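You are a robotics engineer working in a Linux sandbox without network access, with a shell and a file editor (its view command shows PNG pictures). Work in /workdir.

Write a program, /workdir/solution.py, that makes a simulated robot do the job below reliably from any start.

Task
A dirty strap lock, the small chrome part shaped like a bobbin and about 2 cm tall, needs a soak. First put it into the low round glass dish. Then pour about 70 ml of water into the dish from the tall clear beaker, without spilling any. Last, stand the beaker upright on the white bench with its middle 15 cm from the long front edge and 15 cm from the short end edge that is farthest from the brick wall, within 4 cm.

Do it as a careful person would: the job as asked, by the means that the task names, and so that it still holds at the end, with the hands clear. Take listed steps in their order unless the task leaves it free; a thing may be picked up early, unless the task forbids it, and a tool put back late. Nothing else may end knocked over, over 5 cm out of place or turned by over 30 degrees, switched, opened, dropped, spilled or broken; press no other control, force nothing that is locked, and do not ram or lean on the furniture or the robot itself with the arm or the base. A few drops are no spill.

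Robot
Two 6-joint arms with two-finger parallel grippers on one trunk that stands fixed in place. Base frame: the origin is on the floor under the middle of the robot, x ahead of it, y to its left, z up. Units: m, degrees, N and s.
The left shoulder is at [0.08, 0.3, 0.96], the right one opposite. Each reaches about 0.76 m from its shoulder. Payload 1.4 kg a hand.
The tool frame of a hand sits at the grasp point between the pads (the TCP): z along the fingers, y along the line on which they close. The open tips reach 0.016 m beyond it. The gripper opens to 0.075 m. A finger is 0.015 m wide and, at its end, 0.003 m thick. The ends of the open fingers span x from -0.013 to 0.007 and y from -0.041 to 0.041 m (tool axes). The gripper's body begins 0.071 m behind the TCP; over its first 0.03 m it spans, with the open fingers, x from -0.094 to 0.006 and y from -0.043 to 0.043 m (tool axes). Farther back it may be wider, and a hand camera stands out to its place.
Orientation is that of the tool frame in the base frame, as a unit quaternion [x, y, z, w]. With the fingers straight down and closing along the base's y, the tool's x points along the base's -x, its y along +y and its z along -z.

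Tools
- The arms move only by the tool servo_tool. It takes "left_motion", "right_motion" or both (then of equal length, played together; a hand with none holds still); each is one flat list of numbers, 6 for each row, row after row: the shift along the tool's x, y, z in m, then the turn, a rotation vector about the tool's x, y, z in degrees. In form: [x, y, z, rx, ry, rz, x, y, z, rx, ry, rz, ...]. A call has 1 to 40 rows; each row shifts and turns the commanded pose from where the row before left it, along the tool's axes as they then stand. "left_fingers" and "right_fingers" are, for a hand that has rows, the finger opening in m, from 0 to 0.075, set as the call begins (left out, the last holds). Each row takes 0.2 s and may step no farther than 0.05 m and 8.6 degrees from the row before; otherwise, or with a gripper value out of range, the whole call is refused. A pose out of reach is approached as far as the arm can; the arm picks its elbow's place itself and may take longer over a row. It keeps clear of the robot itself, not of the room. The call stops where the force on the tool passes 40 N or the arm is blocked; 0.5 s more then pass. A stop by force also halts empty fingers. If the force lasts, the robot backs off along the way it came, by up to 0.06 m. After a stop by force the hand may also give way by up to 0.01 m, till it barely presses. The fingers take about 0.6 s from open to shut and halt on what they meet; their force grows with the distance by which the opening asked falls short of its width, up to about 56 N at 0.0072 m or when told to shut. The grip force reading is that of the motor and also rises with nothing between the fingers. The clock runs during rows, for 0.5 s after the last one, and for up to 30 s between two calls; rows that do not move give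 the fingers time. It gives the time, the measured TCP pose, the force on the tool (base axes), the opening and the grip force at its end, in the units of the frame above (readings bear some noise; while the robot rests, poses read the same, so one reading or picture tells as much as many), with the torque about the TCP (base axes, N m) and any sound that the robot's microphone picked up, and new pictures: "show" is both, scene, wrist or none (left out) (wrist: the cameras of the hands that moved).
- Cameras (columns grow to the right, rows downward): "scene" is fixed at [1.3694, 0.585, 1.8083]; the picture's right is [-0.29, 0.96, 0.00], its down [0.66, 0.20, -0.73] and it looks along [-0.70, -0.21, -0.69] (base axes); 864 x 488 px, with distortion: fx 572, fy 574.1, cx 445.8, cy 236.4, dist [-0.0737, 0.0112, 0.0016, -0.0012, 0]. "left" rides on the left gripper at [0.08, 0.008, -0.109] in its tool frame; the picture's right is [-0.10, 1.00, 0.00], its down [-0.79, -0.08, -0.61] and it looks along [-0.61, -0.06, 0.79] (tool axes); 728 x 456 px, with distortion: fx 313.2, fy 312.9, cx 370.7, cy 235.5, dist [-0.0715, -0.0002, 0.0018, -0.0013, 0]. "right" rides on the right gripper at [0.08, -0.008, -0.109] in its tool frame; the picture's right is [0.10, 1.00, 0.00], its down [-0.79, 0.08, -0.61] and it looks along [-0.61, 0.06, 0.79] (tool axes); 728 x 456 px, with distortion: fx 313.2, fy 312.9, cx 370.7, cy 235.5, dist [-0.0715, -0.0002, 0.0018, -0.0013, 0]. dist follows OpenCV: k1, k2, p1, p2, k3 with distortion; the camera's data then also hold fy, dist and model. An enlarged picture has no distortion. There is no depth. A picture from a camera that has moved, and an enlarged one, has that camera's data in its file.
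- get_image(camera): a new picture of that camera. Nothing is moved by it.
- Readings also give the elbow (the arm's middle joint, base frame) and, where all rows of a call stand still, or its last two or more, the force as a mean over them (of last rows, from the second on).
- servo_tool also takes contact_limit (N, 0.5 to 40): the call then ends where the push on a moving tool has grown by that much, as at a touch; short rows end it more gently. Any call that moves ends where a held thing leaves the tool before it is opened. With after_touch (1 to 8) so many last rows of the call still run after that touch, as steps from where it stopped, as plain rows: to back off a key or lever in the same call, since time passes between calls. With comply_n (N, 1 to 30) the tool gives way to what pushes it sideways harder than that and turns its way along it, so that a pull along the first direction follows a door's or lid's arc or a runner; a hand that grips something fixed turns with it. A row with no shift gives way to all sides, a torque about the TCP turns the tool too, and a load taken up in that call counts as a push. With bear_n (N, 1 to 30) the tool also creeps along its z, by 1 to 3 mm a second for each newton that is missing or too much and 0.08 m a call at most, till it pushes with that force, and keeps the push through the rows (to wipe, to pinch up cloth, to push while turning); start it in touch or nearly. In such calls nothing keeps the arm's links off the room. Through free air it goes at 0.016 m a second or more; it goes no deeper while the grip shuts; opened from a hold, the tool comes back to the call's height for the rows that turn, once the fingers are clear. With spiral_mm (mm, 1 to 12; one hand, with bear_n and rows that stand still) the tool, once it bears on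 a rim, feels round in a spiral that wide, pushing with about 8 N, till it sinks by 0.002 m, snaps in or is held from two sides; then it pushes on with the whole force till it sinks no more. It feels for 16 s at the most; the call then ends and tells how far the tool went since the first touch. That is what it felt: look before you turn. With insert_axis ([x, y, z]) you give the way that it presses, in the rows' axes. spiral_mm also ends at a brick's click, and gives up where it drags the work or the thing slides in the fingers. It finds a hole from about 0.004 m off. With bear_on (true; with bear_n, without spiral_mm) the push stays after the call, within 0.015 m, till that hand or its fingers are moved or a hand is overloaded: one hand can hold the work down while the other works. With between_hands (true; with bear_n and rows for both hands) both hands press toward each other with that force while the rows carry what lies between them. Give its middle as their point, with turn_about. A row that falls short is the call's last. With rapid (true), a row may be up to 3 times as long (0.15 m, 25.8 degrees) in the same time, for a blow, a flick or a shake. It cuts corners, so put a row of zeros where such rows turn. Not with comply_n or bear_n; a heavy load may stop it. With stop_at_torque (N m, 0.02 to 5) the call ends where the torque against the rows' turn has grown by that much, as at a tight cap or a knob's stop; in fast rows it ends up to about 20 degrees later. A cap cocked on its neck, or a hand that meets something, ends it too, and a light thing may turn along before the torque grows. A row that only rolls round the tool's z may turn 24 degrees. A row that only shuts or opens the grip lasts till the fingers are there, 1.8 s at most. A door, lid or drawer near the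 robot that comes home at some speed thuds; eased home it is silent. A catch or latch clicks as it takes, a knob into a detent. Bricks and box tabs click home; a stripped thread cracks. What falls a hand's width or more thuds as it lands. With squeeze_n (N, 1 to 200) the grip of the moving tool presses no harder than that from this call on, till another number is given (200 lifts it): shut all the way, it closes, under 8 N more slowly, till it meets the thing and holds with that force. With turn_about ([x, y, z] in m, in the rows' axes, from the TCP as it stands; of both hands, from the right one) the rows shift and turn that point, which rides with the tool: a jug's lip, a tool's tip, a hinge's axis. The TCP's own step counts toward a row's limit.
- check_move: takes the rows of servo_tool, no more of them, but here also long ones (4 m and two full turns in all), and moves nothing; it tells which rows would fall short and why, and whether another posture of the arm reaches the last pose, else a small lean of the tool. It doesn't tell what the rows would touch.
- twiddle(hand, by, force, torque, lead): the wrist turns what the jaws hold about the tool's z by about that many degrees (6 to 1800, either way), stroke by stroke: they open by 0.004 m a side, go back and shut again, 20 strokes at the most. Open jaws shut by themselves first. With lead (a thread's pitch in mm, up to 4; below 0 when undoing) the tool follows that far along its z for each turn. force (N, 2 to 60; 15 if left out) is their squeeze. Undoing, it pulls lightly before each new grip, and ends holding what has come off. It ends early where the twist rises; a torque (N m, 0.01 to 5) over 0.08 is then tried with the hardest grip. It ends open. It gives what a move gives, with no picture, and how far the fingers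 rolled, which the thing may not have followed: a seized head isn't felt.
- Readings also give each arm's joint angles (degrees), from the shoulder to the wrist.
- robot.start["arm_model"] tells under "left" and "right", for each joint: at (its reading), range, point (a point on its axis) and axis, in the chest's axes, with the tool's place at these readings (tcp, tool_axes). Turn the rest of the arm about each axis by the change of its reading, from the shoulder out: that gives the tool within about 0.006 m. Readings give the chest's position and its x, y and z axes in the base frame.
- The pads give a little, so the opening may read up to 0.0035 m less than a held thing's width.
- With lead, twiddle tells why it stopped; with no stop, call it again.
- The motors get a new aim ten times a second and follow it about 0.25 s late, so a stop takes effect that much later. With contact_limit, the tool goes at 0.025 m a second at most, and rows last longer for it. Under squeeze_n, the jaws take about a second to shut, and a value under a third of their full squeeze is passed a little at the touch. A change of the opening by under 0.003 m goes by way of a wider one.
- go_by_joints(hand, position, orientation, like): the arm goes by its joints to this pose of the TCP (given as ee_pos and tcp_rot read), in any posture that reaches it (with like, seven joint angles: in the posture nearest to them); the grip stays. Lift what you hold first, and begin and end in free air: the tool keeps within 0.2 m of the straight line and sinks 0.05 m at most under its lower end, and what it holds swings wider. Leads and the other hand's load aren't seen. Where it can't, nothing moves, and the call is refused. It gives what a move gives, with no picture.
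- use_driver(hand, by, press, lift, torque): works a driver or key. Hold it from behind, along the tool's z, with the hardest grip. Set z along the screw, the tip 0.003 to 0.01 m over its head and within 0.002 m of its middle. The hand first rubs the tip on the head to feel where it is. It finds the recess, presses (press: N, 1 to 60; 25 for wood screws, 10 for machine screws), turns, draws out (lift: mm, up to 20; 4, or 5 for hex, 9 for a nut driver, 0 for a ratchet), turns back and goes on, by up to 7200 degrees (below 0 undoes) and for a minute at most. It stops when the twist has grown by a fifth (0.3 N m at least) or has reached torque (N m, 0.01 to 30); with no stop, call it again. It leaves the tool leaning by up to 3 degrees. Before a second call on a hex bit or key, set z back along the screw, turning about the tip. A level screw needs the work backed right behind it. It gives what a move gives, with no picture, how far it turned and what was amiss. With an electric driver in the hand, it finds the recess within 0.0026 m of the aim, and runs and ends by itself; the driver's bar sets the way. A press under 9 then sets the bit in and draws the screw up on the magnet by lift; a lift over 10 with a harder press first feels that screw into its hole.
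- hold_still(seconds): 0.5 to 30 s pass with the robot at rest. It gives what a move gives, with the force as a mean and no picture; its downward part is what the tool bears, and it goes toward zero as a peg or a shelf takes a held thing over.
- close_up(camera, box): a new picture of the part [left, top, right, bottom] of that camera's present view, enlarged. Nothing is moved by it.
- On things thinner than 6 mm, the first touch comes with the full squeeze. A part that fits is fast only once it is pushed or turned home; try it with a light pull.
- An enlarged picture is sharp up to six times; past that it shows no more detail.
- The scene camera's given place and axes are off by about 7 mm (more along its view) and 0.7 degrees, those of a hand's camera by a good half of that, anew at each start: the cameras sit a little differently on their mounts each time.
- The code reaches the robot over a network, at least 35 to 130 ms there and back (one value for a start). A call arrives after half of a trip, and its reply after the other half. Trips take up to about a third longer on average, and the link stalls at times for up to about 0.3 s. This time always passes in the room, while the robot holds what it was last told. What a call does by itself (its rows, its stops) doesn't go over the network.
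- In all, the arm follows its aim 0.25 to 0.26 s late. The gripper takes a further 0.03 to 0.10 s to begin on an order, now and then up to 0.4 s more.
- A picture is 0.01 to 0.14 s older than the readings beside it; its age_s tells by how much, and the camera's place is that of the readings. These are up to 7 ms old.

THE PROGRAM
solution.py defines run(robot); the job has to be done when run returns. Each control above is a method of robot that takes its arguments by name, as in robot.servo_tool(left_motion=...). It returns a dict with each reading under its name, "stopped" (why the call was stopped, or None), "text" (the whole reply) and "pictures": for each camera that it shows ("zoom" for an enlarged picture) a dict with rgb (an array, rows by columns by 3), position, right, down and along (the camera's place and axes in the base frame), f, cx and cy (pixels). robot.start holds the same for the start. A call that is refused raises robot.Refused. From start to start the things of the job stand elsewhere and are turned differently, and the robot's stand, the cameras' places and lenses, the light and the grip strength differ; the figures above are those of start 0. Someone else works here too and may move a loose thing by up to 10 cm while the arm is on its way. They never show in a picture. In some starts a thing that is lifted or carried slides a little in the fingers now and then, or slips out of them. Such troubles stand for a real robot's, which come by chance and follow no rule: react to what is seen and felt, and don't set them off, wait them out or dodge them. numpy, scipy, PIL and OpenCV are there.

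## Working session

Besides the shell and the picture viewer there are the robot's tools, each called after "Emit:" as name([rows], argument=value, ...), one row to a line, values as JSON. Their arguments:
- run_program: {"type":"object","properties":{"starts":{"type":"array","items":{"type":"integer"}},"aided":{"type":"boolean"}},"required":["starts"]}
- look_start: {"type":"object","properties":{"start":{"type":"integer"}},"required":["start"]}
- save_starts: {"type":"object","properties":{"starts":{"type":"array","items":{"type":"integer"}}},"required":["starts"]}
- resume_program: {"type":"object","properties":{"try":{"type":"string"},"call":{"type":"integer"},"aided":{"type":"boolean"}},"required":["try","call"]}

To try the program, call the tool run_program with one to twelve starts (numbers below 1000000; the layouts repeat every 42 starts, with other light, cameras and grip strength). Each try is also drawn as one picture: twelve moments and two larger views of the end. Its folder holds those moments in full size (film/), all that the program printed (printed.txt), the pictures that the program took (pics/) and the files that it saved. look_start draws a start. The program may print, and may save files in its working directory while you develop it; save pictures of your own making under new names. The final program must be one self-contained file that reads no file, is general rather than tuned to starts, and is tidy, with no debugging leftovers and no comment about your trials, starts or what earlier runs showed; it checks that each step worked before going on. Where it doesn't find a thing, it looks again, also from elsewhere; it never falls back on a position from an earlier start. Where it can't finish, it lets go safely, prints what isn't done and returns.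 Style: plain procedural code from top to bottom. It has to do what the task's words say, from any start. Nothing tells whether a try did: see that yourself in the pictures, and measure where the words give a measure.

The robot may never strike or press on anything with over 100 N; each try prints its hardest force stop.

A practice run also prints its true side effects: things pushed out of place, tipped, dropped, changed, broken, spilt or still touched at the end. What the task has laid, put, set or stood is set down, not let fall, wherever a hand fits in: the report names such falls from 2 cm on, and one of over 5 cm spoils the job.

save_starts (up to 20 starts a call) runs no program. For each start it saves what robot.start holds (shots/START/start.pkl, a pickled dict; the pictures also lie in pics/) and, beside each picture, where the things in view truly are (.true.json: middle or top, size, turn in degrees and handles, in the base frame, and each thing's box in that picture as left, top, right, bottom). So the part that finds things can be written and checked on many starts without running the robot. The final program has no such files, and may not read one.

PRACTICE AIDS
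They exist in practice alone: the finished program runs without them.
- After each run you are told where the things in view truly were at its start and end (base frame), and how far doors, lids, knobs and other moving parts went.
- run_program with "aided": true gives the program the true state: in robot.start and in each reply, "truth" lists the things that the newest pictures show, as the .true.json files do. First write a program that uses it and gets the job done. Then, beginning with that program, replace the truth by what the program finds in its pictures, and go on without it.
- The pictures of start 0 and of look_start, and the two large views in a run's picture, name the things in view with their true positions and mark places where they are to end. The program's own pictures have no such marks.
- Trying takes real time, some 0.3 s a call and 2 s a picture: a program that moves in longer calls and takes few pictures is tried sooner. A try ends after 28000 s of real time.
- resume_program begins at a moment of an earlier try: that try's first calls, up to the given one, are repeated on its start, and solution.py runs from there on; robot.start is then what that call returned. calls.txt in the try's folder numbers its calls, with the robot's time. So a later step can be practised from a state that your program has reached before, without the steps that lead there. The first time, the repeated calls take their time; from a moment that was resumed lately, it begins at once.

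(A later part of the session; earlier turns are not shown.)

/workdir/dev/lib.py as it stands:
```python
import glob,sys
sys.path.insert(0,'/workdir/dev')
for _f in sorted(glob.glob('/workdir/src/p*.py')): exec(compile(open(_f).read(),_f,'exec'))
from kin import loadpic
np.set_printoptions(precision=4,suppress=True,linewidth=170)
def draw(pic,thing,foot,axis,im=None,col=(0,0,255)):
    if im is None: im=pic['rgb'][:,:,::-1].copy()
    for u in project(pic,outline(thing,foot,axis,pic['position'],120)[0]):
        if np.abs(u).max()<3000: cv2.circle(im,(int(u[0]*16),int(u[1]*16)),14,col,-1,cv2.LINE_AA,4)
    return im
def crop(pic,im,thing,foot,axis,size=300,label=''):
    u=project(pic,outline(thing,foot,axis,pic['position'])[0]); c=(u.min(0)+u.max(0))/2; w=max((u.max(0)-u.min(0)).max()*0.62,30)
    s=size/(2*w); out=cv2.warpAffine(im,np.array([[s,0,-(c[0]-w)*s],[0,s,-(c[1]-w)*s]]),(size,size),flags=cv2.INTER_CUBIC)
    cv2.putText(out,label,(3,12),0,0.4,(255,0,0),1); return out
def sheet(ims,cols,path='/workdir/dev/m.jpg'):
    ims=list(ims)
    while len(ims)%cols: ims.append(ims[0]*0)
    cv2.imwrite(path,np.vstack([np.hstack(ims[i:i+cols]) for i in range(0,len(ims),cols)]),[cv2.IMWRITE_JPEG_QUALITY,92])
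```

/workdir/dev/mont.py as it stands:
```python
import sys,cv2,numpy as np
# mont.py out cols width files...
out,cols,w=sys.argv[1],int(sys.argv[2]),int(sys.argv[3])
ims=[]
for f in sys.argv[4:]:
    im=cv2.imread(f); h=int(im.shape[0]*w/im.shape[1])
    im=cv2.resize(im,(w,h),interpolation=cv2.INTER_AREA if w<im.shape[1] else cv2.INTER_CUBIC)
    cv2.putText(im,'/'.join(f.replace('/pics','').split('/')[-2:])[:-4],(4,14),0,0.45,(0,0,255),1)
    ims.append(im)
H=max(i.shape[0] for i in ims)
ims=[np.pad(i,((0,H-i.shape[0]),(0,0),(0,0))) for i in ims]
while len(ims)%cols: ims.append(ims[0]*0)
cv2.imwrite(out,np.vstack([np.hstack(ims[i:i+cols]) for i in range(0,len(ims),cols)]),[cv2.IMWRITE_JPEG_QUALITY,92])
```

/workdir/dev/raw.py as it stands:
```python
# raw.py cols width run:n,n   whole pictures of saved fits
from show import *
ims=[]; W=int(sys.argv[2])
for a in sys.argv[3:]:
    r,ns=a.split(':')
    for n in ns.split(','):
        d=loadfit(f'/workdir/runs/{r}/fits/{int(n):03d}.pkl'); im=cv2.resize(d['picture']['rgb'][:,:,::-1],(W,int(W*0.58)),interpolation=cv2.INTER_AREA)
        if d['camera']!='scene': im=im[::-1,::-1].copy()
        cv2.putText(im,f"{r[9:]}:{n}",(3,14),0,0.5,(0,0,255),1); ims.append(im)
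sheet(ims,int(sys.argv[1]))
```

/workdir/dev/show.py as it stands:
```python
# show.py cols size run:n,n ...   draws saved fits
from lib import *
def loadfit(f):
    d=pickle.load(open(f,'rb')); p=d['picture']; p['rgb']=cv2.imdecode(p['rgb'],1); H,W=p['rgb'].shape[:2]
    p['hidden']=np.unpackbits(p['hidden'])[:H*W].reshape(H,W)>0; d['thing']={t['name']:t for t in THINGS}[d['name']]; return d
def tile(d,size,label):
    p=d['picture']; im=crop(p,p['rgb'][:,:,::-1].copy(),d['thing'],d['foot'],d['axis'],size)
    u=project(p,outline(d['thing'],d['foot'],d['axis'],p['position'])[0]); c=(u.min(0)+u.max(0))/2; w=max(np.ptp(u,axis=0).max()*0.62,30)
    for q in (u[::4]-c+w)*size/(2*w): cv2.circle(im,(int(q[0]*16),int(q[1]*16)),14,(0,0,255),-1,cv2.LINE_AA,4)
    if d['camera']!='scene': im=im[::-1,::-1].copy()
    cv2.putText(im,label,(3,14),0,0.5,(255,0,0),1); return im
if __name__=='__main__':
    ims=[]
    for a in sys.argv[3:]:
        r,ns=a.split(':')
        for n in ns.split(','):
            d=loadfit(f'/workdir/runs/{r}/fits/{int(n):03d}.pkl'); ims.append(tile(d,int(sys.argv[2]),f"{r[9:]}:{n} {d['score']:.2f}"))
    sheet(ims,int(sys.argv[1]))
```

Emit:
run_program(starts=[115,116,118,120,121,122])

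```text
start 115: the program ran to its end; ended at 460 s after 355 calls; force stops 0; side effects: none; picture: runs/026_start115/film.png
truly, at the start (base frame, m): chrome strap lock middle [0.488, 0.205, 0.952], turned -112.0 degrees; glass cleaning dish middle [0.511, -0.021, 0.958], turned -130.0 degrees; beaker of water middle [0.542, 0.271, 0.995], turned 3.0 degrees; bench front strip top [0.565, 0.23, 0.94], turned 0.0 degrees; dusting brush middle [0.72, -0.18, 0.948], turned 90.0 degrees
truly, at the end (base frame, m): chrome strap lock middle [0.473, 0.289, 0.952], turned -103.0 degrees; glass cleaning dish middle [0.511, -0.021, 0.958], turned -130.0 degrees; beaker of water middle [0.563, 0.268, 0.995], turned 1.0 degrees; bench front strip top [0.565, 0.23, 0.94], turned 0.0 degrees
The beaker holds 181 ml
Looking again: the left hand doesn't see the strap lock where it was
Looking again: the fingers missed the strap lock
Looking again: the left hand doesn't see the strap lock where it was
Looking again: the left hand doesn't see the strap lock where it was
Looking again: the left hand doesn't see the strap lock where it was
Looking again: the left hand doesn't see the strap lock where it was
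Looking again: the left hand doesn't see the strap lock where it was
Looking again: the left hand doesn't see the strap lock where it was
Looking again: the left hand doesn't see the strap lock where it was
Looking again: the fingers missed the strap lock
Not done: putting the strap lock into the dish, pouring the water, standing the beaker at its place (the troubles did not end)
t 460.4 cpu 226

start 116: the program ran to its end; ended at 210 s after 260 calls; force stops 0; side effects: none; picture: runs/026_start116/film.png
truly, at the start (base frame, m): chrome strap lock middle [0.501, 0.179, 0.952], turned 128.0 degrees; glass cleaning dish middle [0.616, 0.02, 0.958], turned -178.0 degrees; beaker of water middle [0.6, 0.297, 0.995], turned 100.0 degrees; bench front strip top [0.565, 0.33, 0.94], turned 0.0 degrees
truly, at the end (base frame, m): chrome strap lock middle [0.581, 0.078, 0.948], turned 53.0 degrees; glass cleaning dish middle [0.616, 0.02, 0.958], turned -178.0 degrees; beaker of water middle [0.6, 0.297, 0.995], turned 100.0 degrees; bench front strip top [0.565, 0.33, 0.94], turned 0.0 degrees
The beaker holds 183 ml
Looking again: the strap lock is not in the fingers
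Looking again: the right hand doesn't see the strap lock where it was
Looking again: the right hand doesn't see the strap lock where it was
Looking again: the right hand doesn't see the strap lock where it was
Looking again: the right hand doesn't see the strap lock where it was
Looking again: the right hand doesn't see the strap lock where it was
Looking again: the right hand doesn't see the strap lock where it was
Looking again: the right hand doesn't see the strap lock where it was
Looking again: the right hand doesn't see the strap lock where it was
Looking again: the right hand doesn't see the strap lock where it was
Not done: putting the strap lock into the dish, pouring the water, standing the beaker at its place (the troubles did not end)
t 210.3 cpu 61

start 118: the program ran to its end; ended at 436 s after 368 calls; force stops 0; side effects: none; picture: runs/026_start118/film.png
truly, at the start (base frame, m): chrome strap lock middle [0.564, 0.113, 0.952], turned 44.0 degrees; glass cleaning dish middle [0.564, -0.046, 0.958], turned 135.0 degrees; beaker of water middle [0.702, 0.027, 0.995], turned 8.0 degrees; bench front strip top [0.615, 0.18, 0.94], turned 0.0 degrees
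truly, at the end (base frame, m): chrome strap lock middle [0.544, -0.053, 0.952], turned 107.0 degrees; glass cleaning dish middle [0.544, -0.055, 0.958], turned 128.0 degrees; beaker of water middle [0.635, -0.275, 0.995], turned -56.0 degrees; bench front strip top [0.615, 0.18, 0.94], turned 0.0 degrees
truly, parts that move: amplifier power key slides from 0 (shut) to 2 (open) mm: -0 at the start, -0 to -0 on the way, -0 at the end
The beaker holds 182 ml
Looking again: the dish is not where it was
Looking again: the strap lock is not in the fingers
68 ml have been poured
Done
end beaker 116.5; end dish 69.5; t 433.9 cpu 149

start 120: the program ran to its end; ended at 518 s after 428 calls; force stops 0; side effects: none; picture: runs/026_start120/film.png
truly, at the start (base frame, m): chrome strap lock middle [0.586, 0.076, 0.952], turned 94.0 degrees; glass cleaning dish middle [0.625, -0.131, 0.958], turned 46.0 degrees; beaker of water middle [0.711, 0.161, 0.995], turned 78.0 degrees; bench front strip top [0.615, 0.18, 0.94], turned 0.0 degrees
truly, at the end (base frame, m): chrome strap lock middle [0.615, -0.144, 0.952], turned -134.0 degrees; glass cleaning dish middle [0.625, -0.131, 0.958], turned 47.0 degrees; beaker of water middle [0.631, -0.266, 0.995], turned 24.0 degrees; bench front strip top [0.615, 0.18, 0.94], turned 0.0 degrees
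truly, parts that move: amplifier power key slides from 0 (shut) to 2 (open) mm: -0 at the start, -0 to -0 on the way, -0 at the end; amplifier gain knob turns from 0 (shut) to 300 (open) degrees: 150 at the start, 150 to 150 on the way, 150 at the end; amplifier volume knob turns from 0 (shut) to 300 (open) degrees: 0 at the start, 0 to 0 on the way, 0 at the end; amplifier input socket turns from 0 (shut) to 360 (open) degrees: 0 at the start, 0 to 0 on the way, 0 at the end
The beaker holds 180 ml
Looking again: the right hand doesn't see the strap lock where it was
Looking again: the strap lock is not in the fingers
Looking again: the beaker has slid in the fingers
70 ml have been poured
Done
end beaker 109.0; end dish 72.5; t 516.5 cpu 108

start 121: the program ran to its end; ended at 419 s after 345 calls; force stops 0; side effects: none; picture: runs/026_start121/film.png
truly, at the start (base frame, m): chrome strap lock middle [0.658, 0.245, 0.952], turned 20.0 degrees; glass cleaning dish middle [0.489, 0.074, 0.958], turned -87.0 degrees; beaker of water middle [0.497, 0.247, 0.995], turned 126.0 degrees; bench front strip top [0.565, 0.33, 0.94], turned 0.0 degrees
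truly, at the end (base frame, m): chrome strap lock middle [0.486, 0.07, 0.952], turned -142.0 degrees; glass cleaning dish middle [0.489, 0.074, 0.958], turned -87.0 degrees; beaker of water middle [0.584, -0.125, 0.995], turned 70.0 degrees; bench front strip top [0.565, 0.33, 0.94], turned 0.0 degrees
truly, parts that move: amplifier power key slides from 0 (shut) to 2 (open) mm: -0 at the start, -0 to -0 on the way, -0 at the end
The beaker holds 182 ml
Looking again: the strap lock is not in the fingers
Looking again: the beaker has slid in the fingers
!! 251.1 stopped in row 13 (left hand): the held thing left the tool; the commanded pose is now the measured one
Looking again: the left arm stopped short (stopped in row 13 (left hand): the held thing left the tool; the commanded pose is now the measured one)
70 ml have been poured
Done
end beaker 117.5; end dish 73.0; t 417.5 cpu 99

start 122: the program ran to its end; ended at 368 s after 294 calls; force stops 0; side effects: none; picture: runs/026_start122/film.png
truly, at the start (base frame, m): chrome strap lock middle [0.532, -0.01, 0.952], turned 3.0 degrees; glass cleaning dish middle [0.453, -0.081, 0.958], turned -62.0 degrees; beaker of water middle [0.56, 0.247, 0.995], turned 101.0 degrees; bench front strip top [0.465, 0.23, 0.94], turned 0.0 degrees; open-ended spanner middle [0.665, -0.329, 0.941], turned 5.0 degrees; red lead plug middle [0.68, 0.542, 0.947], turned 0.0 degrees
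truly, at the end (base frame, m): chrome strap lock middle [0.464, -0.073, 0.952], turned -55.0 degrees; glass cleaning dish middle [0.451, -0.083, 0.958], turned -61.0 degrees; beaker of water middle [0.489, -0.21, 0.995], turned 51.0 degrees; bench front strip top [0.465, 0.23, 0.94], turned 0.0 degrees; open-ended spanner middle [0.665, -0.329, 0.941], turned 5.0 degrees; dusting brush middle [0.62, -0.18, 0.948], turned 90.0 degrees; red lead plug middle [0.68, 0.542, 0.947], turned 0.0 degrees
truly, parts that move: tuner input socket turns from 0 (shut) to 360 (open) degrees: 0 at the start, 0 to 0 on the way, 0 at the end; amplifier volume knob turns from 0 (shut) to 300 (open) degrees: 0 at the start, 0 to 0 on the way, 0 at the end; amplifier power key slides from 0 (shut) to 2 (open) mm: -0 at the start, -0 to -0 on the way, -0 at the end; tuner power key slides from 0 (shut) to 2 (open) mm: -0 at the start, -0 to -0 on the way, -0 at the end; amplifier gain knob turns from 0 (shut) to 300 (open) degrees: 150 at the start, 150 to 150 on the way, 150 at the end
The beaker holds 180 ml
Looking again: the strap lock is not in the fingers
68 ml have been poured
!! 358.1 right hand out of reach, approached as far as the arm can: row 1 (row 1: the arm can't take that pose from this posture; short by 0.0 m and 4.0 degrees)
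Looking again: the right arm stopped short (out of reach)
Done
end beaker 114.0; end dish 71.0; t 366.3 cpu 113
```

```bash
cd /workdir; head -70 runs/026_start115/log.txt | cut -c1-200; ls runs/026_start115; ls runs/025_start99
```

```text
0 mount [-2.9 -4.3  4.8]
0 mount [-0.8  0.7  2.6]
0 HOOK blind beaker
0 guesses dish [(0.59, [0.52, -0.03]), (0.48, [0.46, 0.32]), (0.36, [0.52, 0.28]), (0.27, [0.44, -0.01]), (0.26, [0.77, 0.23]), (0.25, [0.77, 0.12]), (0.25, [0.79, 0.04]), (0.24, [0.44, -0.2])]
0 #1 scene dish 0.81/1.00 d [-11.4   5.1 -11.8] lean 0.3
0 guesses strap lock [(0.39, [0.49, 0.19]), (0.35, [0.72, -0.15]), (0.3, [0.79, -0.13]), (0.27, [0.52, 0.25]), (0.27, [0.4, 0.34]), (0.23, [0.57, 0.26]), (0.22, [0.55, 0.31]), (0.21, [0.78, -0.0])]
0 #2 scene strap lock 0.56/1.00 d [-21.5  14.8 -20.6] lean 0.4
6.4 route left [1.7 0. ] 1.7 [[31, 30, 101], [31, 30, 101], [30, 31, 101], [30, 36, 103], [30, 39, 111]]
11.3 route right [1.9 0. ] 1.9 [[30, -30, 101], [30, -30, 101], [30, -33, 103], [31, -35, 106], [30, -39, 111]]
14.4 HOOK blind beaker
14.4 route left [0.  0.4] 0.4 [[30, 39, 111], [35, 28, 110], [36, 22, 110], [38, 16, 110], [39, 15, 111]]
17.7 HOOK blind beaker
17.7 guesses beaker [(0.37, [0.57, 0.21]), (0.35, [0.6, 0.21]), (0.35, [0.57, 0.27]), (0.34, [0.67, 0.21]), (0.34, [0.62, 0.27]), (0.31, [0.74, 0.33]), (0.29, [0.59, 0.41]), (0.27, [0.73, 0.43])]
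17.7 #3 left beaker 0.46/0.79 d [ 9.3 -7.9  9.9] lean 3.3
17.7 #4 left beaker 0.45/0.79 d [-25.   -2.8   9.5] lean 2.9
17.7 #5 left beaker 0.71/1.00 d [-26.2  -2.   10.3] lean 2.2
17.7 route left [0.4 0. ] 0.4 [[39, 15, 111], [39, 16, 110], [36, 23, 110], [36, 26, 110], [30, 39, 111]]
26.5 route left [0.  0.1] 0.1 [[30, 39, 111], [33, 35, 111], [34, 32, 111], [36, 30, 111], [37, 28, 111]]
28.8 #6 left beaker 0.71/1.00 d [3.  2.1 7.2] lean 2.3
28.8   shift left [-0.5 -0.7  1.8] twist [ 1.3  1.7 -0.9]
28.8 route left [0.1 0. ] 0.1 [[37, 28, 111], [36, 29, 111], [34, 33, 110], [33, 35, 111], [30, 39, 111]]
33.1 route right [0.  0.1] 0.1 [[30, -39, 111], [33, -29, 110], [35, -24, 109], [36, -17, 110], [36, -12, 111]]
36.6 #7 right dish 0.75/1.00 d [ -7.5   3.9 -16.5] lean 3.3
36.6   shift right [-3.3 12.2 -7.4] twist [-1.5 -2.8  1. ]
36.6 route right [0.1 0. ] 0.1 [[37, -13, 112], [36, -17, 111], [35, -22, 110], [33, -31, 110], [31, -40, 112]]
41.2 route left [0.  0.5] 0.5 [[30, 39, 111], [31, 39, 113], [31, 38, 114], [31, 38, 116], [31, 37, 117]]
42.7 route right [0.  1.5] 1.5 [[31, -40, 112], [32, -32, 111], [32, -30, 111], [30, -20, 114], [29, -18, 118]]
46.4 #8 scene beaker 0.84/1.00 d [-13.9  -5.2 -11.5] lean 0.1
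46.4    water scene beaker 57.4mm 181ml 0.72 | 105.8mm 351ml 0.29 | 24.8mm 74ml 0.17 |
46.4 #9 left beaker 0.75/1.00 d [-2.   3.7  1.8] lean 0.3
46.4    water left beaker 57.4mm 181ml 0.73 | 94.2mm 309ml 0.27 | 29.2mm 88ml 0.22 |
46.4 #10 right beaker 0.82/0.81 d [-11.4  -4.   -0.3] lean 0.6
46.4    water right beaker 57.2mm 180ml 0.65 | 105.8mm 351ml 0.16 | 100.4mm 331ml 0.13 |
46.4 route left [0.5 0. ] 0.5 [[31, 37, 117], [31, 38, 115], [31, 38, 114], [31, 38, 112], [30, 39, 111]]
49.6 route right [1.5 0. ] 1.5 [[29, -18, 118], [31, -22, 113], [31, -29, 111], [31, -35, 111], [31, -40, 112]]
53.0 #11 scene beaker 0.84/1.00 d [-13.3  -5.7 -11. ] lean 0.1
53.0 #12 scene dish 0.81/1.00 d [-12.1   4.3 -11.8] lean 0.3
53.0 #13 scene strap lock 0.51/1.00 d [ 7.2 -4.8  5.8] lean 0.3
53.0 aside 1.6 1.6 [54.6 25.6 94. ]
53.0 #14 scene beaker 0.83/1.00 d [-10.9   8.6 -10.5] lean 0.1
53.0 #15 scene dish 0.81/1.00 d [-11.9   4.2 -11.6] lean 0.4
53.0 #16 scene strap lock 0.51/1.00 d [ 6.4 -4.1  6.1] lean 0.3
53.0 choose strap lock 1.8 left [-6.   0.  22.5] 42 None
53.0 route left [0.  0.2] 0.2 [[30, 39, 111], [33, 32, 108], [35, 26, 107], [37, 18, 107], [37, 14, 107]]
60.6 #17 left strap lock 0.63/1.00 d [ 4.7 10.3 -3.4] lean 3.1
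60.6   shift left [ 4.2  9.6 -1.6] twist [ 1.3  1.7 -0.9]
60.6 #18 scene beaker 0.82/1.00 d [-10.6   8.4 -10.3] lean 0.0
60.6 #19 scene dish 0.81/1.00 d [-11.7   4.2 -11.4] lean 0.3
60.6 #20 scene strap lock 0.53/1.00 d [-20.9  13.6 -19. ] lean 0.2
65.0 #21 left strap lock 0.09/1.00 NO d [-6.3  5.4 17.6] lean 1.1
65.0 RETRY the left hand doesn't see the strap lock where it was
70.8 route left [0.1 0. ] 0.1 [[37, 14, 107], [35, 20, 107], [34, 25, 108], [32, 32, 109], [30, 38, 111]]
74.0 #22 scene beaker 0.81/1.00 d [-12.    9.8 -11.5] lean 0.1
74.0 #23 scene dish 0.81/1.00 d [-11.9   4.2 -11.6] lean 0.3
74.0 #24 scene strap lock 0.07/1.00 NO d [-33.4  -0.2  16.3] lean 0.1
74.0 guesses strap lock [(0.35, [0.72, -0.15]), (0.33, [0.57, 0.25]), (0.32, [0.79, -0.13]), (0.3, [0.48, 0.27]), (0.22, [0.55, 0.31]), (0.21, [0.52, 0.25]), (0.21, [0.78, -0.0]), (0.21, [0.55, 0.29])
74.0 #25 scene strap lock 0.31/1.00 NO d [11.2 -3.4 16.8] lean 0.2
74.0 #26 scene strap lock 0.26/1.00 NO d [ 5.2 -3.9  5.1] lean 0.2
74.0 #27 scene strap lock 0.30/0.49 NO d [-0.4 -0.4 13.7] lean 0.5
74.0 #28 scene strap lock 0.30/1.00 NO d [-19.4  14.  -18.4] lean 0.1
74.0 #29 scene strap lock 0.19/1.00 NO d [-0.6 -0.8  1.5] lean 0.0
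74.0 #30 scene strap lock 0.22/1.00 NO d [-14.   -7.4   1.4] lean 0.2
74.0 #31 scene strap lock 0.22/1.00 NO d [ 12.6   6.5 -13.7] lean 0.2
74.0 #32 scene strap lock 0.21/1.00 NO d [  8.1  -8.7 -10.1] lean 0.1
74.0 blobs [(0.057, [0.48, 0.26]), (0.047, [0.5, 0.18]), (0.028, [0.47, 0.27]), (0.018, [0.57, 0.25])]
74.0 #33 scene strap lock 0.30/1.00 NO d [-20.8  21.2 -13.6] lean 0.1
74.0 #34 scene strap lock 0.38/1.00 d [-9.6  5.1 -3. ] lean 93.4
74.0 #35 scene beaker 0.81/1.00 d [-12.    9.6 -11.6] lean 0.1
74.0 #36 scene dish 0.81/1.00 d [-12.1   4.3 -11.8] lean 0.3
74.0 #37 scene strap lock 0.35/1.00 d [-7.7  5.6 -7.2] lean 93.7
calls.txt
film
film.png
fits
fits0.jpg
fits1.jpg
fits2.jpg
log.txt
pics
printed.txt
solution.py
trace.txt
calls.txt
end.jpg
film
film.png
fits
fits0.jpg
fits1.jpg
log.txt
pics
pour.jpg
printed.txt
solution.py
trace.txt
```

```bash
cd /workdir; grep -n -A28 "HOOK drop" runs/026_start116/log.txt | cut -c1-200
```

```text
57:73.6 HOOK drop [549.5  96.5 967.5]
58-76.3 RETRY the strap lock is not in the fingers
59-84.3 route left [0. 0.] 0.0 [[45, 12, 113], [41, 20, 111], [37, 27, 110], [33, 34, 110], [30, 40, 110]]
60-88.1 #25 scene beaker 0.80/1.00 d [-2.9 -7.  10. ] lean 0.2
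61-88.1 #26 scene dish 0.79/1.00 d [-2.9 -3.9 10. ] lean 0.3
62-88.1 #27 scene strap lock 0.04/1.00 NO d [-9.9 -6.9 -7.7] lean 0.1
63-88.1 guesses strap lock [(0.46, [0.73, -0.24]), (0.33, [0.73, -0.22]), (0.3, [0.58, 0.3]), (0.26, [0.64, 0.29]), (0.24, [0.8, 0.0]), (0.22, [0.79, 0.31]), (0.22, [0.58, 0.08]), (0.22, [0.65, 0.31])
64-88.1 #28 scene strap lock 0.47/1.00 d [  3.    0.8 -11. ] lean 0.3
65-88.1 #29 scene strap lock 0.34/1.00 NO d [-0.   0.5 -4.2] lean 0.0
66-88.1 #30 scene strap lock 0.26/1.00 NO d [  5.6 -12.2   7.3] lean 0.1
67-88.1 #31 scene strap lock 0.23/1.00 NO d [ 1.7  2.3 -3. ] lean 0.0
68-88.1 #32 scene strap lock 0.26/1.00 NO d [-12.  -10.1  -2.4] lean 0.1
69-88.1 #33 scene strap lock 0.20/1.00 NO d [-0.6  0.9  0.5] lean 0.2
70-88.1 #34 scene strap lock 0.23/1.00 NO d [  0.2   9.  -14.5] lean 0.1
71-88.1 #35 scene strap lock 0.23/1.00 NO d [ -6.5 -11.9 -13.3] lean 0.0
72-88.1 #36 scene beaker 0.79/1.00 d [-2.9 -7.  10.1] lean 0.2
73-88.1 #37 scene dish 0.78/1.00 d [-2.8 -3.7  9.5] lean 0.3
74-88.1 #38 scene strap lock 0.48/1.00 d [ 3.9  1.2 -9.7] lean 0.3
75-88.1 aside 8.1 8.1 [60.2 30.4 94. ]
76-88.1 #39 scene beaker 0.79/1.00 d [-2.9 -7.  10.1] lean 0.1
77-88.1 #40 scene dish 0.79/1.00 d [-2.8 -3.8  9.6] lean 0.4
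78-88.1 #41 scene strap lock 0.48/1.00 d [  5.1   1.6 -12. ] lean 0.3
79-88.1 choose strap lock 10.1 right [-7.   0.  23.5] 36 None
80-88.1 route right [0.  0.3] 0.3 [[30, -40, 111], [38, -36, 109], [45, -32, 108], [53, -29, 107], [59, -26, 107]]
81-100.3 #42 right strap lock 0.26/1.00 NO d [ 41.7   7.1 -33.6] lean 2.8
82-100.3 RETRY the right hand doesn't see the strap lock where it was
83-100.3 route right [0.3 0. ] 0.3 [[59, -26, 107], [50, -30, 108], [44, -33, 109], [37, -37, 110], [30, -40, 111]]
84-104.9 #43 scene beaker 0.80/1.00 d [-2.9 -7.  10.1] lean 0.2
85-104.9 #44 scene dish 0.78/1.00 d [-2.6 -3.5  9. ] lean 0.3
```

```bash
cd /workdir/dev; sed -n 71,100p ../runs/026_start115/log.txt | cut -c1-150; python raw.py 4 480 026_start115:2,26,28,34,42,43 026_start116:28,29,34,42,30,32
```

```text
74.0 aside 1.8 1.8 [54.6 25.6 94. ]
74.0 #38 scene beaker 0.81/1.00 d [-12.1   9.7 -11.7] lean 0.1
74.0 #39 scene dish 0.81/1.00 d [-12.    4.3 -11.7] lean 0.3
74.0 #40 scene strap lock 0.39/1.00 d [2.  0.2 2.9] lean 93.8
74.0 choose strap lock 1.9 left [-6.   0.  22.5] 42 None
74.0 route left [0. 0.] 0.0 [[30, 39, 111], [31, 37, 110], [32, 35, 109], [33, 33, 108], [34, 30, 107]]
107.5 #41 left strap lock 0.41/1.00 d [10.5 18.  20. ] lean 89.5
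107.5   shift left [10.  17.4 21.8] twist [ 1.3  1.7 -0.9]
107.5 #42 scene beaker 0.80/1.00 d [-12.4   9.8 -11.8] lean 0.1
107.5 #43 scene dish 0.81/1.00 d [-11.6   4.1 -11.4] lean 0.4
107.5 #44 scene strap lock 0.37/1.00 d [-2.7  0.3 -3.6] lean 93.9
117.8 #45 left strap lock 0.33/1.00 d [-8.  22.7  1.3] lean 88.8
117.8   shift left [ 2.  40.1 23.1] twist [ 1.3  1.7 -0.9]
122.0 #46 left strap lock 0.28/1.00 d [  3.  -17.    4.2] lean 93.5
122.0   shift left [ 5.  23.1 27.3] twist [ 1.3  1.7 -0.9]
122.0 #47 scene strap lock 0.40/1.00 d [-1.   2.6 -0. ] lean 92.8
135.2 RETRY the fingers missed the strap lock
141.5 route left [0. 0.] 0.0 [[34, 30, 107], [33, 32, 107], [32, 33, 107], [31, 35, 108], [30, 37, 108]]
143.8 #48 scene beaker 0.81/1.00 d [-11.1   8.8 -10.9] lean 0.0
143.8 #49 scene dish 0.81/1.00 d [-11.9   4.2 -11.6] lean 0.3
143.8 #50 scene strap lock 0.36/1.00 d [ 3.8 -1.4 -4.2] lean 99.7
143.8 #51 scene beaker 0.81/1.00 d [-11.2   9.  -10.8] lean 0.0
143.8 #52 scene dish 0.81/1.00 d [-12.1   4.3 -11.8] lean 0.3
143.8 #53 scene strap lock 0.38/1.00 d [-1.3  0.9 -1.5] lean 99.6
143.8 aside 2.3 2.3 [54.6 25.6 94. ]
143.8 #54 scene beaker 0.81/1.00 d [-11.3   9.1 -10.9] lean 0.0
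143.8 #55 scene dish 0.81/1.00 d [-11.8   4.2 -11.6] lean 0.4
143.8 #56 scene strap lock 0.37/1.00 d [-0.4  0.3 -0.5] lean 99.7
143.8 choose strap lock 2.5 left [-6.   0.  22.5] 42 None
143.8 route left [0. 0.] 0.0 [[30, 39, 111], [32, 36, 110], [33, 33, 109], [34, 30, 108], [35, 27, 107]]
```

View /workdir/dev/m.jpg

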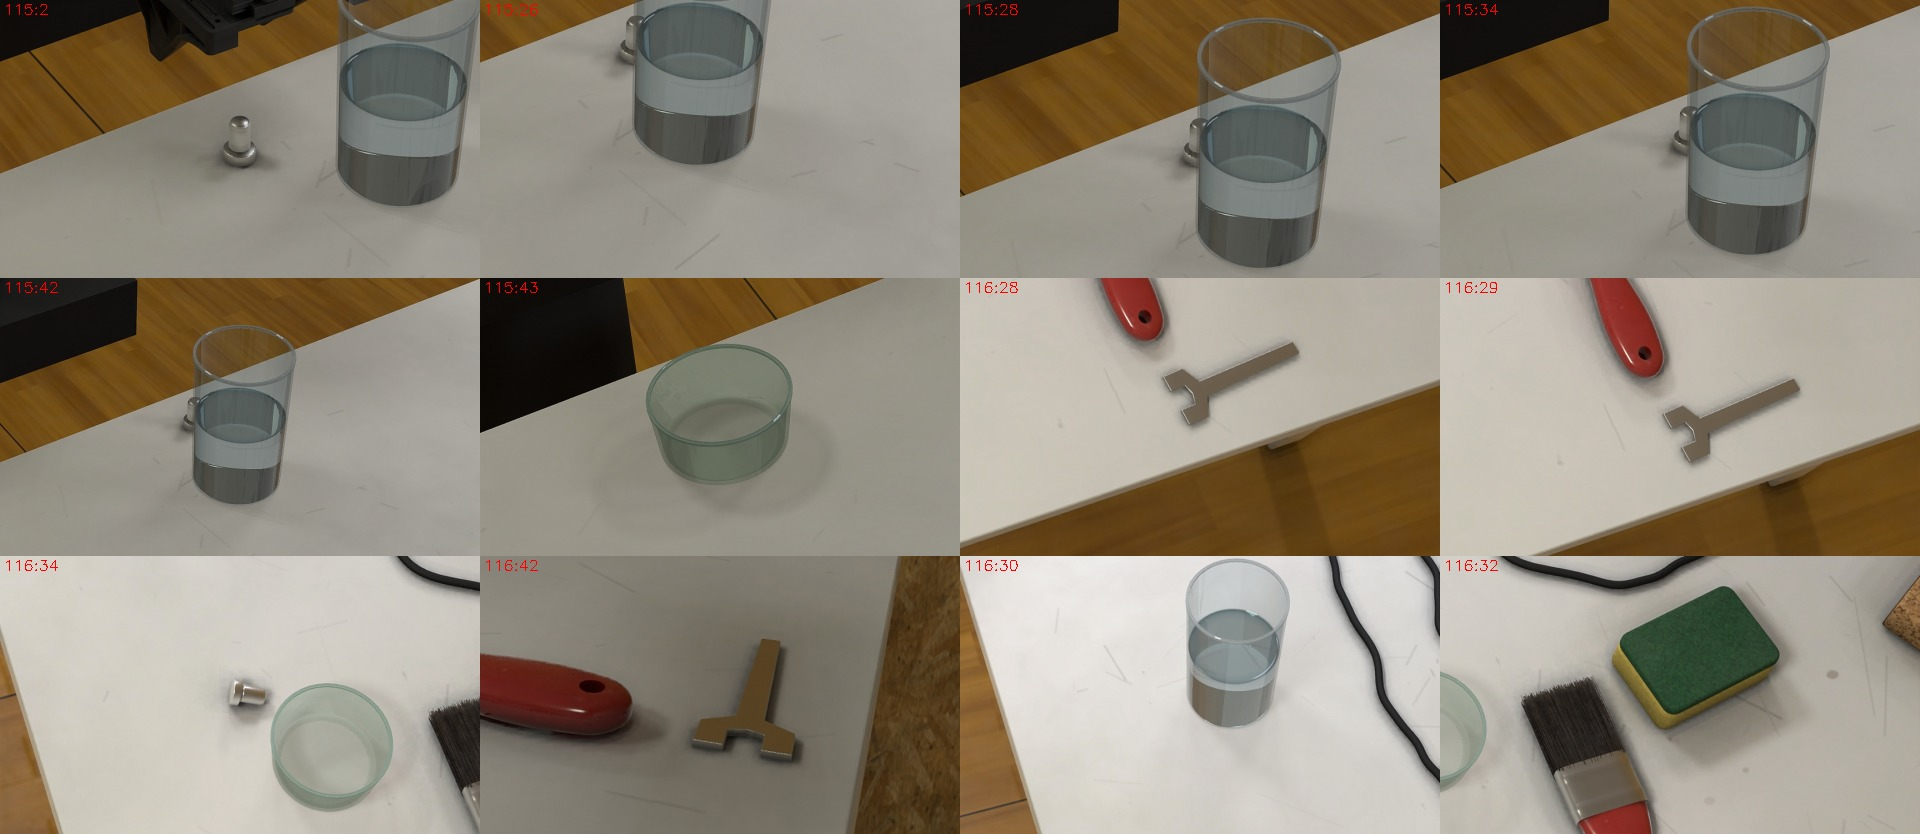

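```bash
cd /workdir; for s in 118 120 121 122; do echo == $s; grep -E "HOOK drop|RETRY|(left|right) strap lock|scene strap lock.*lean [6-9][0-9]|scene strap lock.*lean 1[0-9][0-9]|blobs" runs/026_start$s/log.txt | cut -c1-140; done; grep -B12 "RETRY the dish" runs/026_start118/log.txt | cut -c1-150
```

```text
== 118
77.4 RETRY the dish is not where it was
79.5 blobs [(0.073, [0.78, 0.04]), (0.057, [0.78, 0.06]), (0.048, [0.64, 0.15]), (0.041, [0.66, 0.14])]
79.5 #32 scene strap lock 0.18/1.00 NO d [ -5.5 -20.2  -5.4] lean 101.2
79.5 #34 scene strap lock 0.17/1.00 NO d [-10.7  -6.4  -4.5] lean 97.4
79.5 #36 scene strap lock 0.23/0.82 NO d [-10.   -6.2  -7.3] lean 99.1
79.5 #38 scene strap lock 0.24/1.00 NO d [-16.8   5.2 -10.6] lean 101.1
104.5 #47 right strap lock 0.26/0.44 NO d [ -7.5 -10.9  20.1] lean 3.0
104.5 #48 right strap lock 0.41/0.50 NO d [-29.2  27.4 -27.8] lean 1.8
104.5 #49 right strap lock 0.28/0.45 NO d [31.2 19.9 14.6] lean 3.0
104.5 #50 right strap lock 0.40/0.49 NO d [ 60.2  25.6 -49.8] lean 8.0
104.5 #51 right strap lock 0.29/0.79 NO d [-15.3  -7.3   5.2] lean 1.4
104.5 #52 right strap lock 0.29/1.00 NO d [13.1  2.9 29.6] lean 4.6
104.5 #53 right strap lock 0.21/0.69 NO d [-66.7  29.2  -6.4] lean 3.1
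104.5 #54 right strap lock 0.34/0.55 NO d [16.7  1.8  1.3] lean 3.3
122.8 #63 right strap lock 0.39/0.85 NO d [-47.6 -49.7  19.6] lean 1.9
122.8 #64 right strap lock 0.41/0.68 d [-42.1 -24.9  11. ] lean 4.5
122.8 #65 right strap lock 0.33/0.69 NO d [-49.5 -34.6  20. ] lean 2.7
122.8 #66 right strap lock 0.39/0.86 NO d [-18.1 -54.2  11.9] lean 1.3
122.8 #67 right strap lock 0.47/0.69 d [-4.1  2.  29.8] lean 3.6
122.8 #68 right strap lock 0.34/0.70 NO d [38.6 10.2 43.2] lean 2.8
122.8 #69 right strap lock 0.25/1.00 NO d [  7.9 -19.8   4.5] lean 0.3
122.8 #70 right strap lock 0.21/1.00 NO d [-0.8  0.9 -3.3] lean 1.9
162.2 #78 left strap lock 0.78/1.00 d [  7.2 -19.   -9.5] lean 1.1
166.6 #82 left strap lock 0.81/1.00 d [-1.2  7.7  3.1] lean 1.0
168.9 #83 left strap lock 0.79/1.00 d [ 0.5  3.9 -0.1] lean 0.9
181.1 HOOK drop [554.7  61.2 968.2]
186.1 RETRY the strap lock is not in the fingers
198.6 blobs [(0.057, [0.51, 0.06]), (0.056, [0.57, 0.11]), (0.005, [0.59, 0.13]), (0.0, [0.5, 0.05])]
198.6 #98 scene strap lock 0.52/1.00 d [-7.2 -1.   6.9] lean 100.2
198.6 #101 scene strap lock 0.52/1.00 d [-3.2 -3.4  8. ] lean 100.0
198.6 #104 scene strap lock 0.52/1.00 d [-2.9 -3.1  7.4] lean 100.0
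234.0 #105 right strap lock 0.65/1.00 d [ 11.3   4.4 -11.6] lean 103.5
241.4 #108 right strap lock 0.70/1.00 d [-6.5 -6.7  2.1] lean 103.6
246.3 #109 right strap lock 0.68/1.00 d [-2.6 -2.   0.4] lean 102.7
278.3 blobs [(0.058, [0.51, 0.06]), (0.057, [0.56, -0.05]), (0.0, [0.83, -0.05]), (0.0, [0.5, 0.05])]
278.3 #126 scene strap lock 0.15/1.00 NO d [-19.8   3.7  -9. ] lean 100.0
278.3 #128 scene strap lock 0.58/1.00 d [-9.1 -5.6  8.9] lean 100.6
== 120
17.4 #3 left strap lock 0.74/1.00 d [13.4 -5.  -8.4] lean 1.3
63.5 #16 right strap lock 0.64/1.00 d [ 0.2  3.2 -1.4] lean 2.1
69.7 #20 right strap lock 0.15/1.00 NO d [-7.8 -0.8 18.6] lean 2.6
69.7 RETRY the right hand doesn't see the strap lock where it was
94.0 #31 left strap lock 0.79/1.00 d [-18.4   2.8  21.5] lean 2.1
98.1 #35 left strap lock 0.76/1.00 d [-0.5  1.4  4.9] lean 1.2
100.4 #36 left strap lock 0.67/1.00 d [-1.1  2.7  1.3] lean 1.4
111.8 HOOK drop [560.3 -40.7 967.9]
114.5 RETRY the strap lock is not in the fingers
126.7 blobs [(0.052, [0.58, -0.04]), (0.033, [0.62, 0.01]), (0.028, [0.57, -0.06]), (0.014, [0.56, -0.07])]
126.7 #51 scene strap lock 0.58/1.00 d [ -3.8 -10.1   5.3] lean 100.6
126.7 #54 scene strap lock 0.59/1.00 d [-0.9 -1.2 -0.5] lean 100.4
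126.7 #57 scene strap lock 0.59/1.00 d [-2.  -2.5 -1.3] lean 100.4
145.4 #58 right strap lock 0.62/1.00 d [ 0.7  5.4 -2.8] lean 100.4
145.4 #61 scene strap lock 0.57/1.00 d [-0.   0.2 -0.3] lean 101.3
151.2 #62 right strap lock 0.61/1.00 d [-8.4  1.   4.7] lean 101.4
154.5 #63 right strap lock 0.58/1.00 d [-1.5  0.   0.4] lean 101.2
154.5 #64 scene strap lock 0.56/1.00 d [-1.5 -1.6 -1.2] lean 101.4
185.6 blobs [(0.058, [0.58, -0.04]), (0.034, [0.55, -0.19]), (0.033, [0.57, -0.06]), (0.023, [0.59, -0.02])]
185.6 #82 scene strap lock 0.31/1.00 NO d [-11.6   3.1  18.2] lean 96.9
185.6 #84 scene strap lock 0.50/1.00 d [ 9.7 14.6  2.5] lean 100.0
225.5 RETRY the beaker has slid in the fingers
== 121
58.0 #15 left strap lock 0.76/1.00 d [ 1.1  6.3 -2.5] lean 1.3
65.1 #19 left strap lock 0.75/1.00 d [-1.1  0.9  4.8] lean 1.4
70.0 #20 left strap lock 0.73/1.00 d [ 0.3 -0.8 -0.5] lean 1.1
83.7 HOOK drop [ 586.4  244.8 1007.8]
86.1 RETRY the strap lock is not in the fingers
97.8 blobs [(0.098, [0.54, 0.22]), (0.064, [0.66, 0.25]), (0.018, [0.66, 0.27]), (0.0, [0.68, -0.25])]
97.8 #35 scene strap lock 0.50/1.00 d [-2.3  3.5  4.2] lean 101.4
97.8 #38 scene strap lock 0.50/1.00 d [ 0.6 -2.3  2.6] lean 101.5
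116.1 #42 scene strap lock 0.50/1.00 d [ 0.4 -2.1  2.5] lean 101.5
147.5 #52 scene strap lock 0.52/1.00 d [ 0.4 -2.   2.5] lean 101.4
153.4 #53 left strap lock 0.64/1.00 d [  9.3  -4.5 -10.4] lean 103.0
153.4 #56 scene strap lock 0.47/1.00 d [ 2.5 -8.9  7.3] lean 100.9
158.9 #57 left strap lock 0.67/1.00 d [-7.7  9.6  5.7] lean 100.5
161.7 #58 left strap lock 0.65/1.00 d [-2.4  0.5  1.1] lean 99.5
193.4 blobs [(0.099, [0.54, 0.22]), (0.031, [0.49, 0.07]), (0.003, [0.54, 0.24]), (0.003, [0.48, 0.09])]
193.4 #75 scene strap lock 0.04/1.00 NO d [-13.8  -8.7  -2.8] lean 96.0
193.4 #77 scene strap lock 0.57/1.00 d [-1.8 10.3  7.3] lean 98.8
242.5 RETRY the beaker has slid in the fingers
251.1 RETRY the left arm stopped short (stopped in row 13 (left hand): the held thing left the tool; the commanded pose is now the measured 
== 122
52.7 #16 right strap lock 0.69/1.00 d [ 7.3 11.7 -2.3] lean 3.4
59.3 #20 right strap lock 0.69/1.00 d [-5.2 -5.9  4.5] lean 2.5
62.3 #21 right strap lock 0.68/1.00 d [-0.  -2.4  0. ] lean 2.3
76.9 HOOK drop [ 510.7  -62.  1001.8]
79.7 RETRY the strap lock is not in the fingers
91.2 blobs [(0.136, [0.54, -0.01]), (0.026, [0.58, -0.03]), (0.02, [0.46, -0.12]), (0.017, [0.44, -0.11])]
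91.2 #37 scene strap lock 0.53/1.00 d [-19.8  13.4 -11.5] lean 99.4
91.2 #40 scene strap lock 0.55/1.00 d [-12.4   8.2 -14.9] lean 99.4
91.2 #43 scene strap lock 0.55/1.00 d [-12.9   8.7 -15.7] lean 99.3
125.8 #44 right strap lock 0.48/1.00 d [ 4.5  2.1 -5.8] lean 97.7
125.8 #47 scene strap lock 0.54/1.00 d [-14.    9.4 -17. ] lean 99.3
134.8 #48 right strap lock 0.46/1.00 d [-3.8 -0.   7.4] lean 98.2
139.8 #49 right strap lock 0.45/1.00 d [-2.2 -1.4  1.5] lean 99.2
171.7 blobs [(0.143, [0.54, -0.01]), (0.052, [0.49, -0.09]), (0.02, [0.52, -0.09]), (0.001, [0.52, 0.0])]
171.7 #67 scene strap lock 0.07/1.00 NO d [ 13.7  10.7 -14.7] lean 95.8
171.7 #69 scene strap lock 0.47/1.00 d [-15.2  12.6 -16.8] lean 99.9
358.1 RETRY the right arm stopped short (out of reach)
60.2 #14 scene dish 0.54/1.00 d [-9.7 -6.  14.4] lean 0.3
63.7 #15 left beaker 0.56/1.00 d [2.3 8.5 5.6] lean 1.4
63.7   shift left [-8.9 -0.5 12.3] twist [ 0.4  0.7 -1.5]
66.4 #16 left beaker 0.51/1.00 d [-0.8  1.8 -0.8] lean 0.2
66.4   shift left [-9.7  1.3 11.4] twist [ 0.4  0.7 -1.4]
73.9 #17 left beaker 0.50/0.75 d [-1.9  1.  -0.3] lean 0.3
73.9   grip [-1.8 -0.5 86.3] [-0.1  0.4 -0. ]
73.9 choose beaker 0.2 left [-1.8 -0.5 86.3] 14 None
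73.9 route left [32.5  0. ] 32.5 [[70, 3, 104], [60, -6, 104], [63, -5, 104], [63, -5, 104], [63, -5, 104]]
77.4 #18 left beaker 0.58/0.74 d [-0.2  0.1 -0.4] lean 0.5
77.4   grip [-1.3 -0.6 86.7] [ 0.   0.4 -0. ]
77.4 #19 scene dish 0.25/1.00 NO d [15.9 27.   7. ] lean 0.2
77.4 RETRY the dish is not where it was
```

```bash
cd /workdir; python dev/mont.py dev/m.jpg 4 480 runs/026_*/pour.jpg runs/026_*/end.jpg
```

```text
(no output)
```

View /workdir/dev/m.jpg

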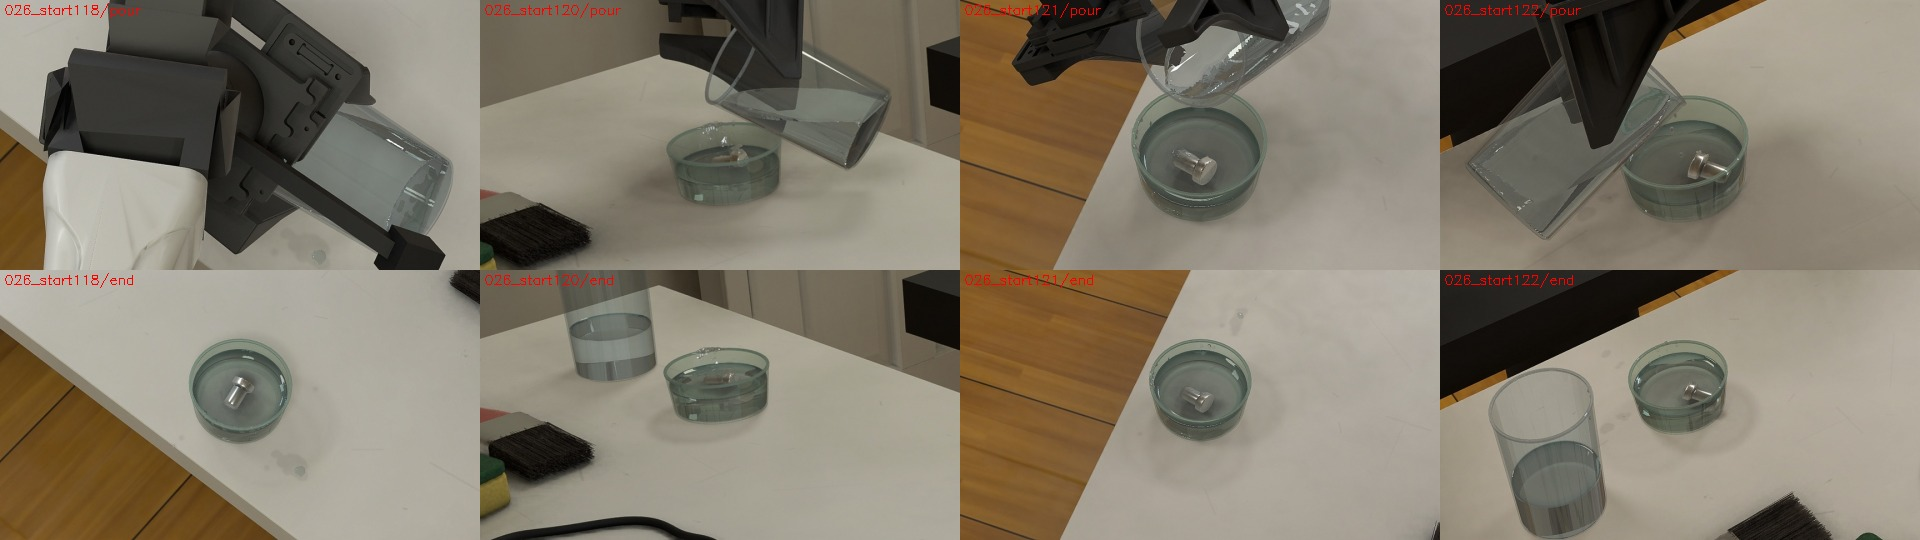

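```bash
cd /workdir; head -44 runs/026_start118/log.txt | cut -c1-210; cd dev; python show.py 6 300 026_start118:3,4,5,8,14,19
```

```text
0 mount [0.2 6.  8.4]
0 mount [1.2 3.3 3.8]
0 HOOK blind dish
0 guesses beaker [(0.48, [0.71, 0.03]), (0.38, [0.54, -0.07]), (0.34, [0.79, -0.15]), (0.33, [0.68, 0.0]), (0.27, [0.84, -0.15]), (0.27, [0.74, 0.05]), (0.25, [0.81, -0.15]), (0.23, [0.83, 0.32])]
0 #1 scene beaker 0.72/1.00 d [-17.3 -11.8  26.1] lean 0.4
0 guesses strap lock [(0.47, [0.57, 0.12]), (0.32, [0.69, 0.02]), (0.31, [0.86, -0.11]), (0.26, [0.77, -0.38]), (0.25, [0.69, 0.04]), (0.22, [0.6, -0.07]), (0.22, [0.73, 0.07]), (0.22, [0.85, -0.18])]
0 #2 scene strap lock 0.68/1.00 d [  4.5   4.1 -10.1] lean 0.2
6.7 route left [1.7 0. ] 1.7 [[31, 30, 101], [31, 30, 101], [30, 31, 101], [30, 36, 103], [30, 39, 111]]
11.5 route right [1.6 0. ] 1.6 [[31, -30, 101], [31, -30, 101], [29, -33, 103], [30, -35, 105], [30, -39, 111]]
14.6 HOOK blind dish
14.6 route left [0.  0.4] 0.4 [[30, 39, 111], [35, 28, 110], [36, 22, 110], [38, 16, 110], [39, 15, 111]]
17.9 HOOK blind dish
17.9 guesses dish [(0.7, [0.84, 0.07]), (0.5, [0.92, 0.04]), (0.4, [0.72, -0.16]), (0.4, [0.94, 0.6]), (0.39, [0.58, -0.07]), (0.39, [0.74, 0.07]), (0.39, [0.79, -0.03]), (0.38, [0.94, 0.58])]
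17.9 #3 left dish 0.62/0.71 d [-63.   11.2  21.6] lean 6.9
17.9 route left [0.4 0. ] 0.4 [[39, 15, 111], [39, 16, 110], [36, 23, 110], [36, 26, 110], [30, 39, 111]]
22.4 route left [0.  0.7] 0.7 [[30, 39, 111], [37, 29, 110], [41, 22, 110], [46, 14, 110], [48, 13, 111]]
26.6 #4 left beaker 0.65/1.00 d [-10.6 -15.2  11. ] lean 1.8
26.6   shift left [-13.4 -13.2   3.1] twist [-0.3  1.8  0.2]
26.6 route left [0.7 0. ] 0.7 [[49, 14, 111], [44, 20, 109], [40, 27, 109], [38, 31, 110], [32, 40, 111]]
32.4 route right [0.  0.7] 0.7 [[30, -39, 111], [41, -21, 110], [43, -17, 109], [46, -10, 110], [46, -10, 111]]
36.7 #5 right beaker 0.62/1.00 d [-5.6  6.  18.6] lean 0.2
36.7   shift right [-5.8  6.1 18.2] twist [-0.1  0.1  0.1]
36.7 route right [0.7 0. ] 0.7 [[47, -10, 109], [46, -12, 108], [41, -21, 108], [36, -30, 108], [31, -40, 109]]
42.5 route left [0.  0.5] 0.5 [[32, 40, 111], [33, 38, 112], [33, 34, 113], [33, 31, 115], [33, 30, 117]]
44.4 route right [0.  0.7] 0.7 [[31, -40, 109], [32, -35, 111], [33, -32, 112], [33, -29, 114], [32, -28, 115]]
46.9 #6 scene beaker 0.73/1.00 d [-15.7  -9.9  25.1] lean 0.4
46.9    water scene beaker 57.8mm 183ml 0.67 | 49.0mm 153ml 0.30 | 105.8mm 351ml 0.26 |
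46.9 #7 left beaker 0.71/1.00 d [-11.3  -7.4  -6.8] lean 0.9
46.9    water left beaker 57.6mm 182ml 0.60 | 79.8mm 259ml 0.21 | 35.0mm 106ml 0.18 |
46.9 #8 right beaker 0.66/0.61 d [ 0.5  2.5 -1.5] lean 2.1
46.9    water right beaker 96.4mm 317ml 0.48 | 93.2mm 305ml 0.41 | 57.6mm 182ml 0.33 |
46.9 route left [0.5 0. ] 0.5 [[33, 30, 117], [34, 32, 115], [33, 33, 114], [33, 36, 112], [32, 40, 111]]
50.3 route right [0.7 0. ] 0.7 [[32, -28, 115], [33, -28, 115], [32, -31, 112], [32, -34, 111], [31, -40, 109]]
52.8 #9 scene beaker 0.72/1.00 d [-15.6  -9.9  25.1] lean 0.3
52.8 #10 scene dish 0.54/1.00 d [-19.3 -24.   14.7] lean 0.5
52.8 #11 scene strap lock 0.68/1.00 d [  5.2   5.4 -11.4] lean 0.2
52.8 aside 58.8 13.6 [63.7 -5.2 94. ]
52.8 choose beaker 2.0 left [-4.  0. 86.] 14 None
52.8 route left [0.  0.5] 0.5 [[32, 40, 111], [41, 28, 109], [46, 21, 108], [53, 11, 108], [58, 6, 109]]
60.2 #12 left beaker 0.64/1.00 d [1.3 6.3 1.8] lean 0.9
60.2   shift left [-11.3  -8.    6.2] twist [ 0.   1.2 -0.3]
60.2 #13 scene beaker 0.69/1.00 d [-16.6 -10.5  26.2] lean 0.3
60.2 #14 scene dish 0.54/1.00 d [-9.7 -6.  14.4] lean 0.3
63.7 #15 left beaker 0.56/1.00 d [2.3 8.5 5.6] lean 1.4
```

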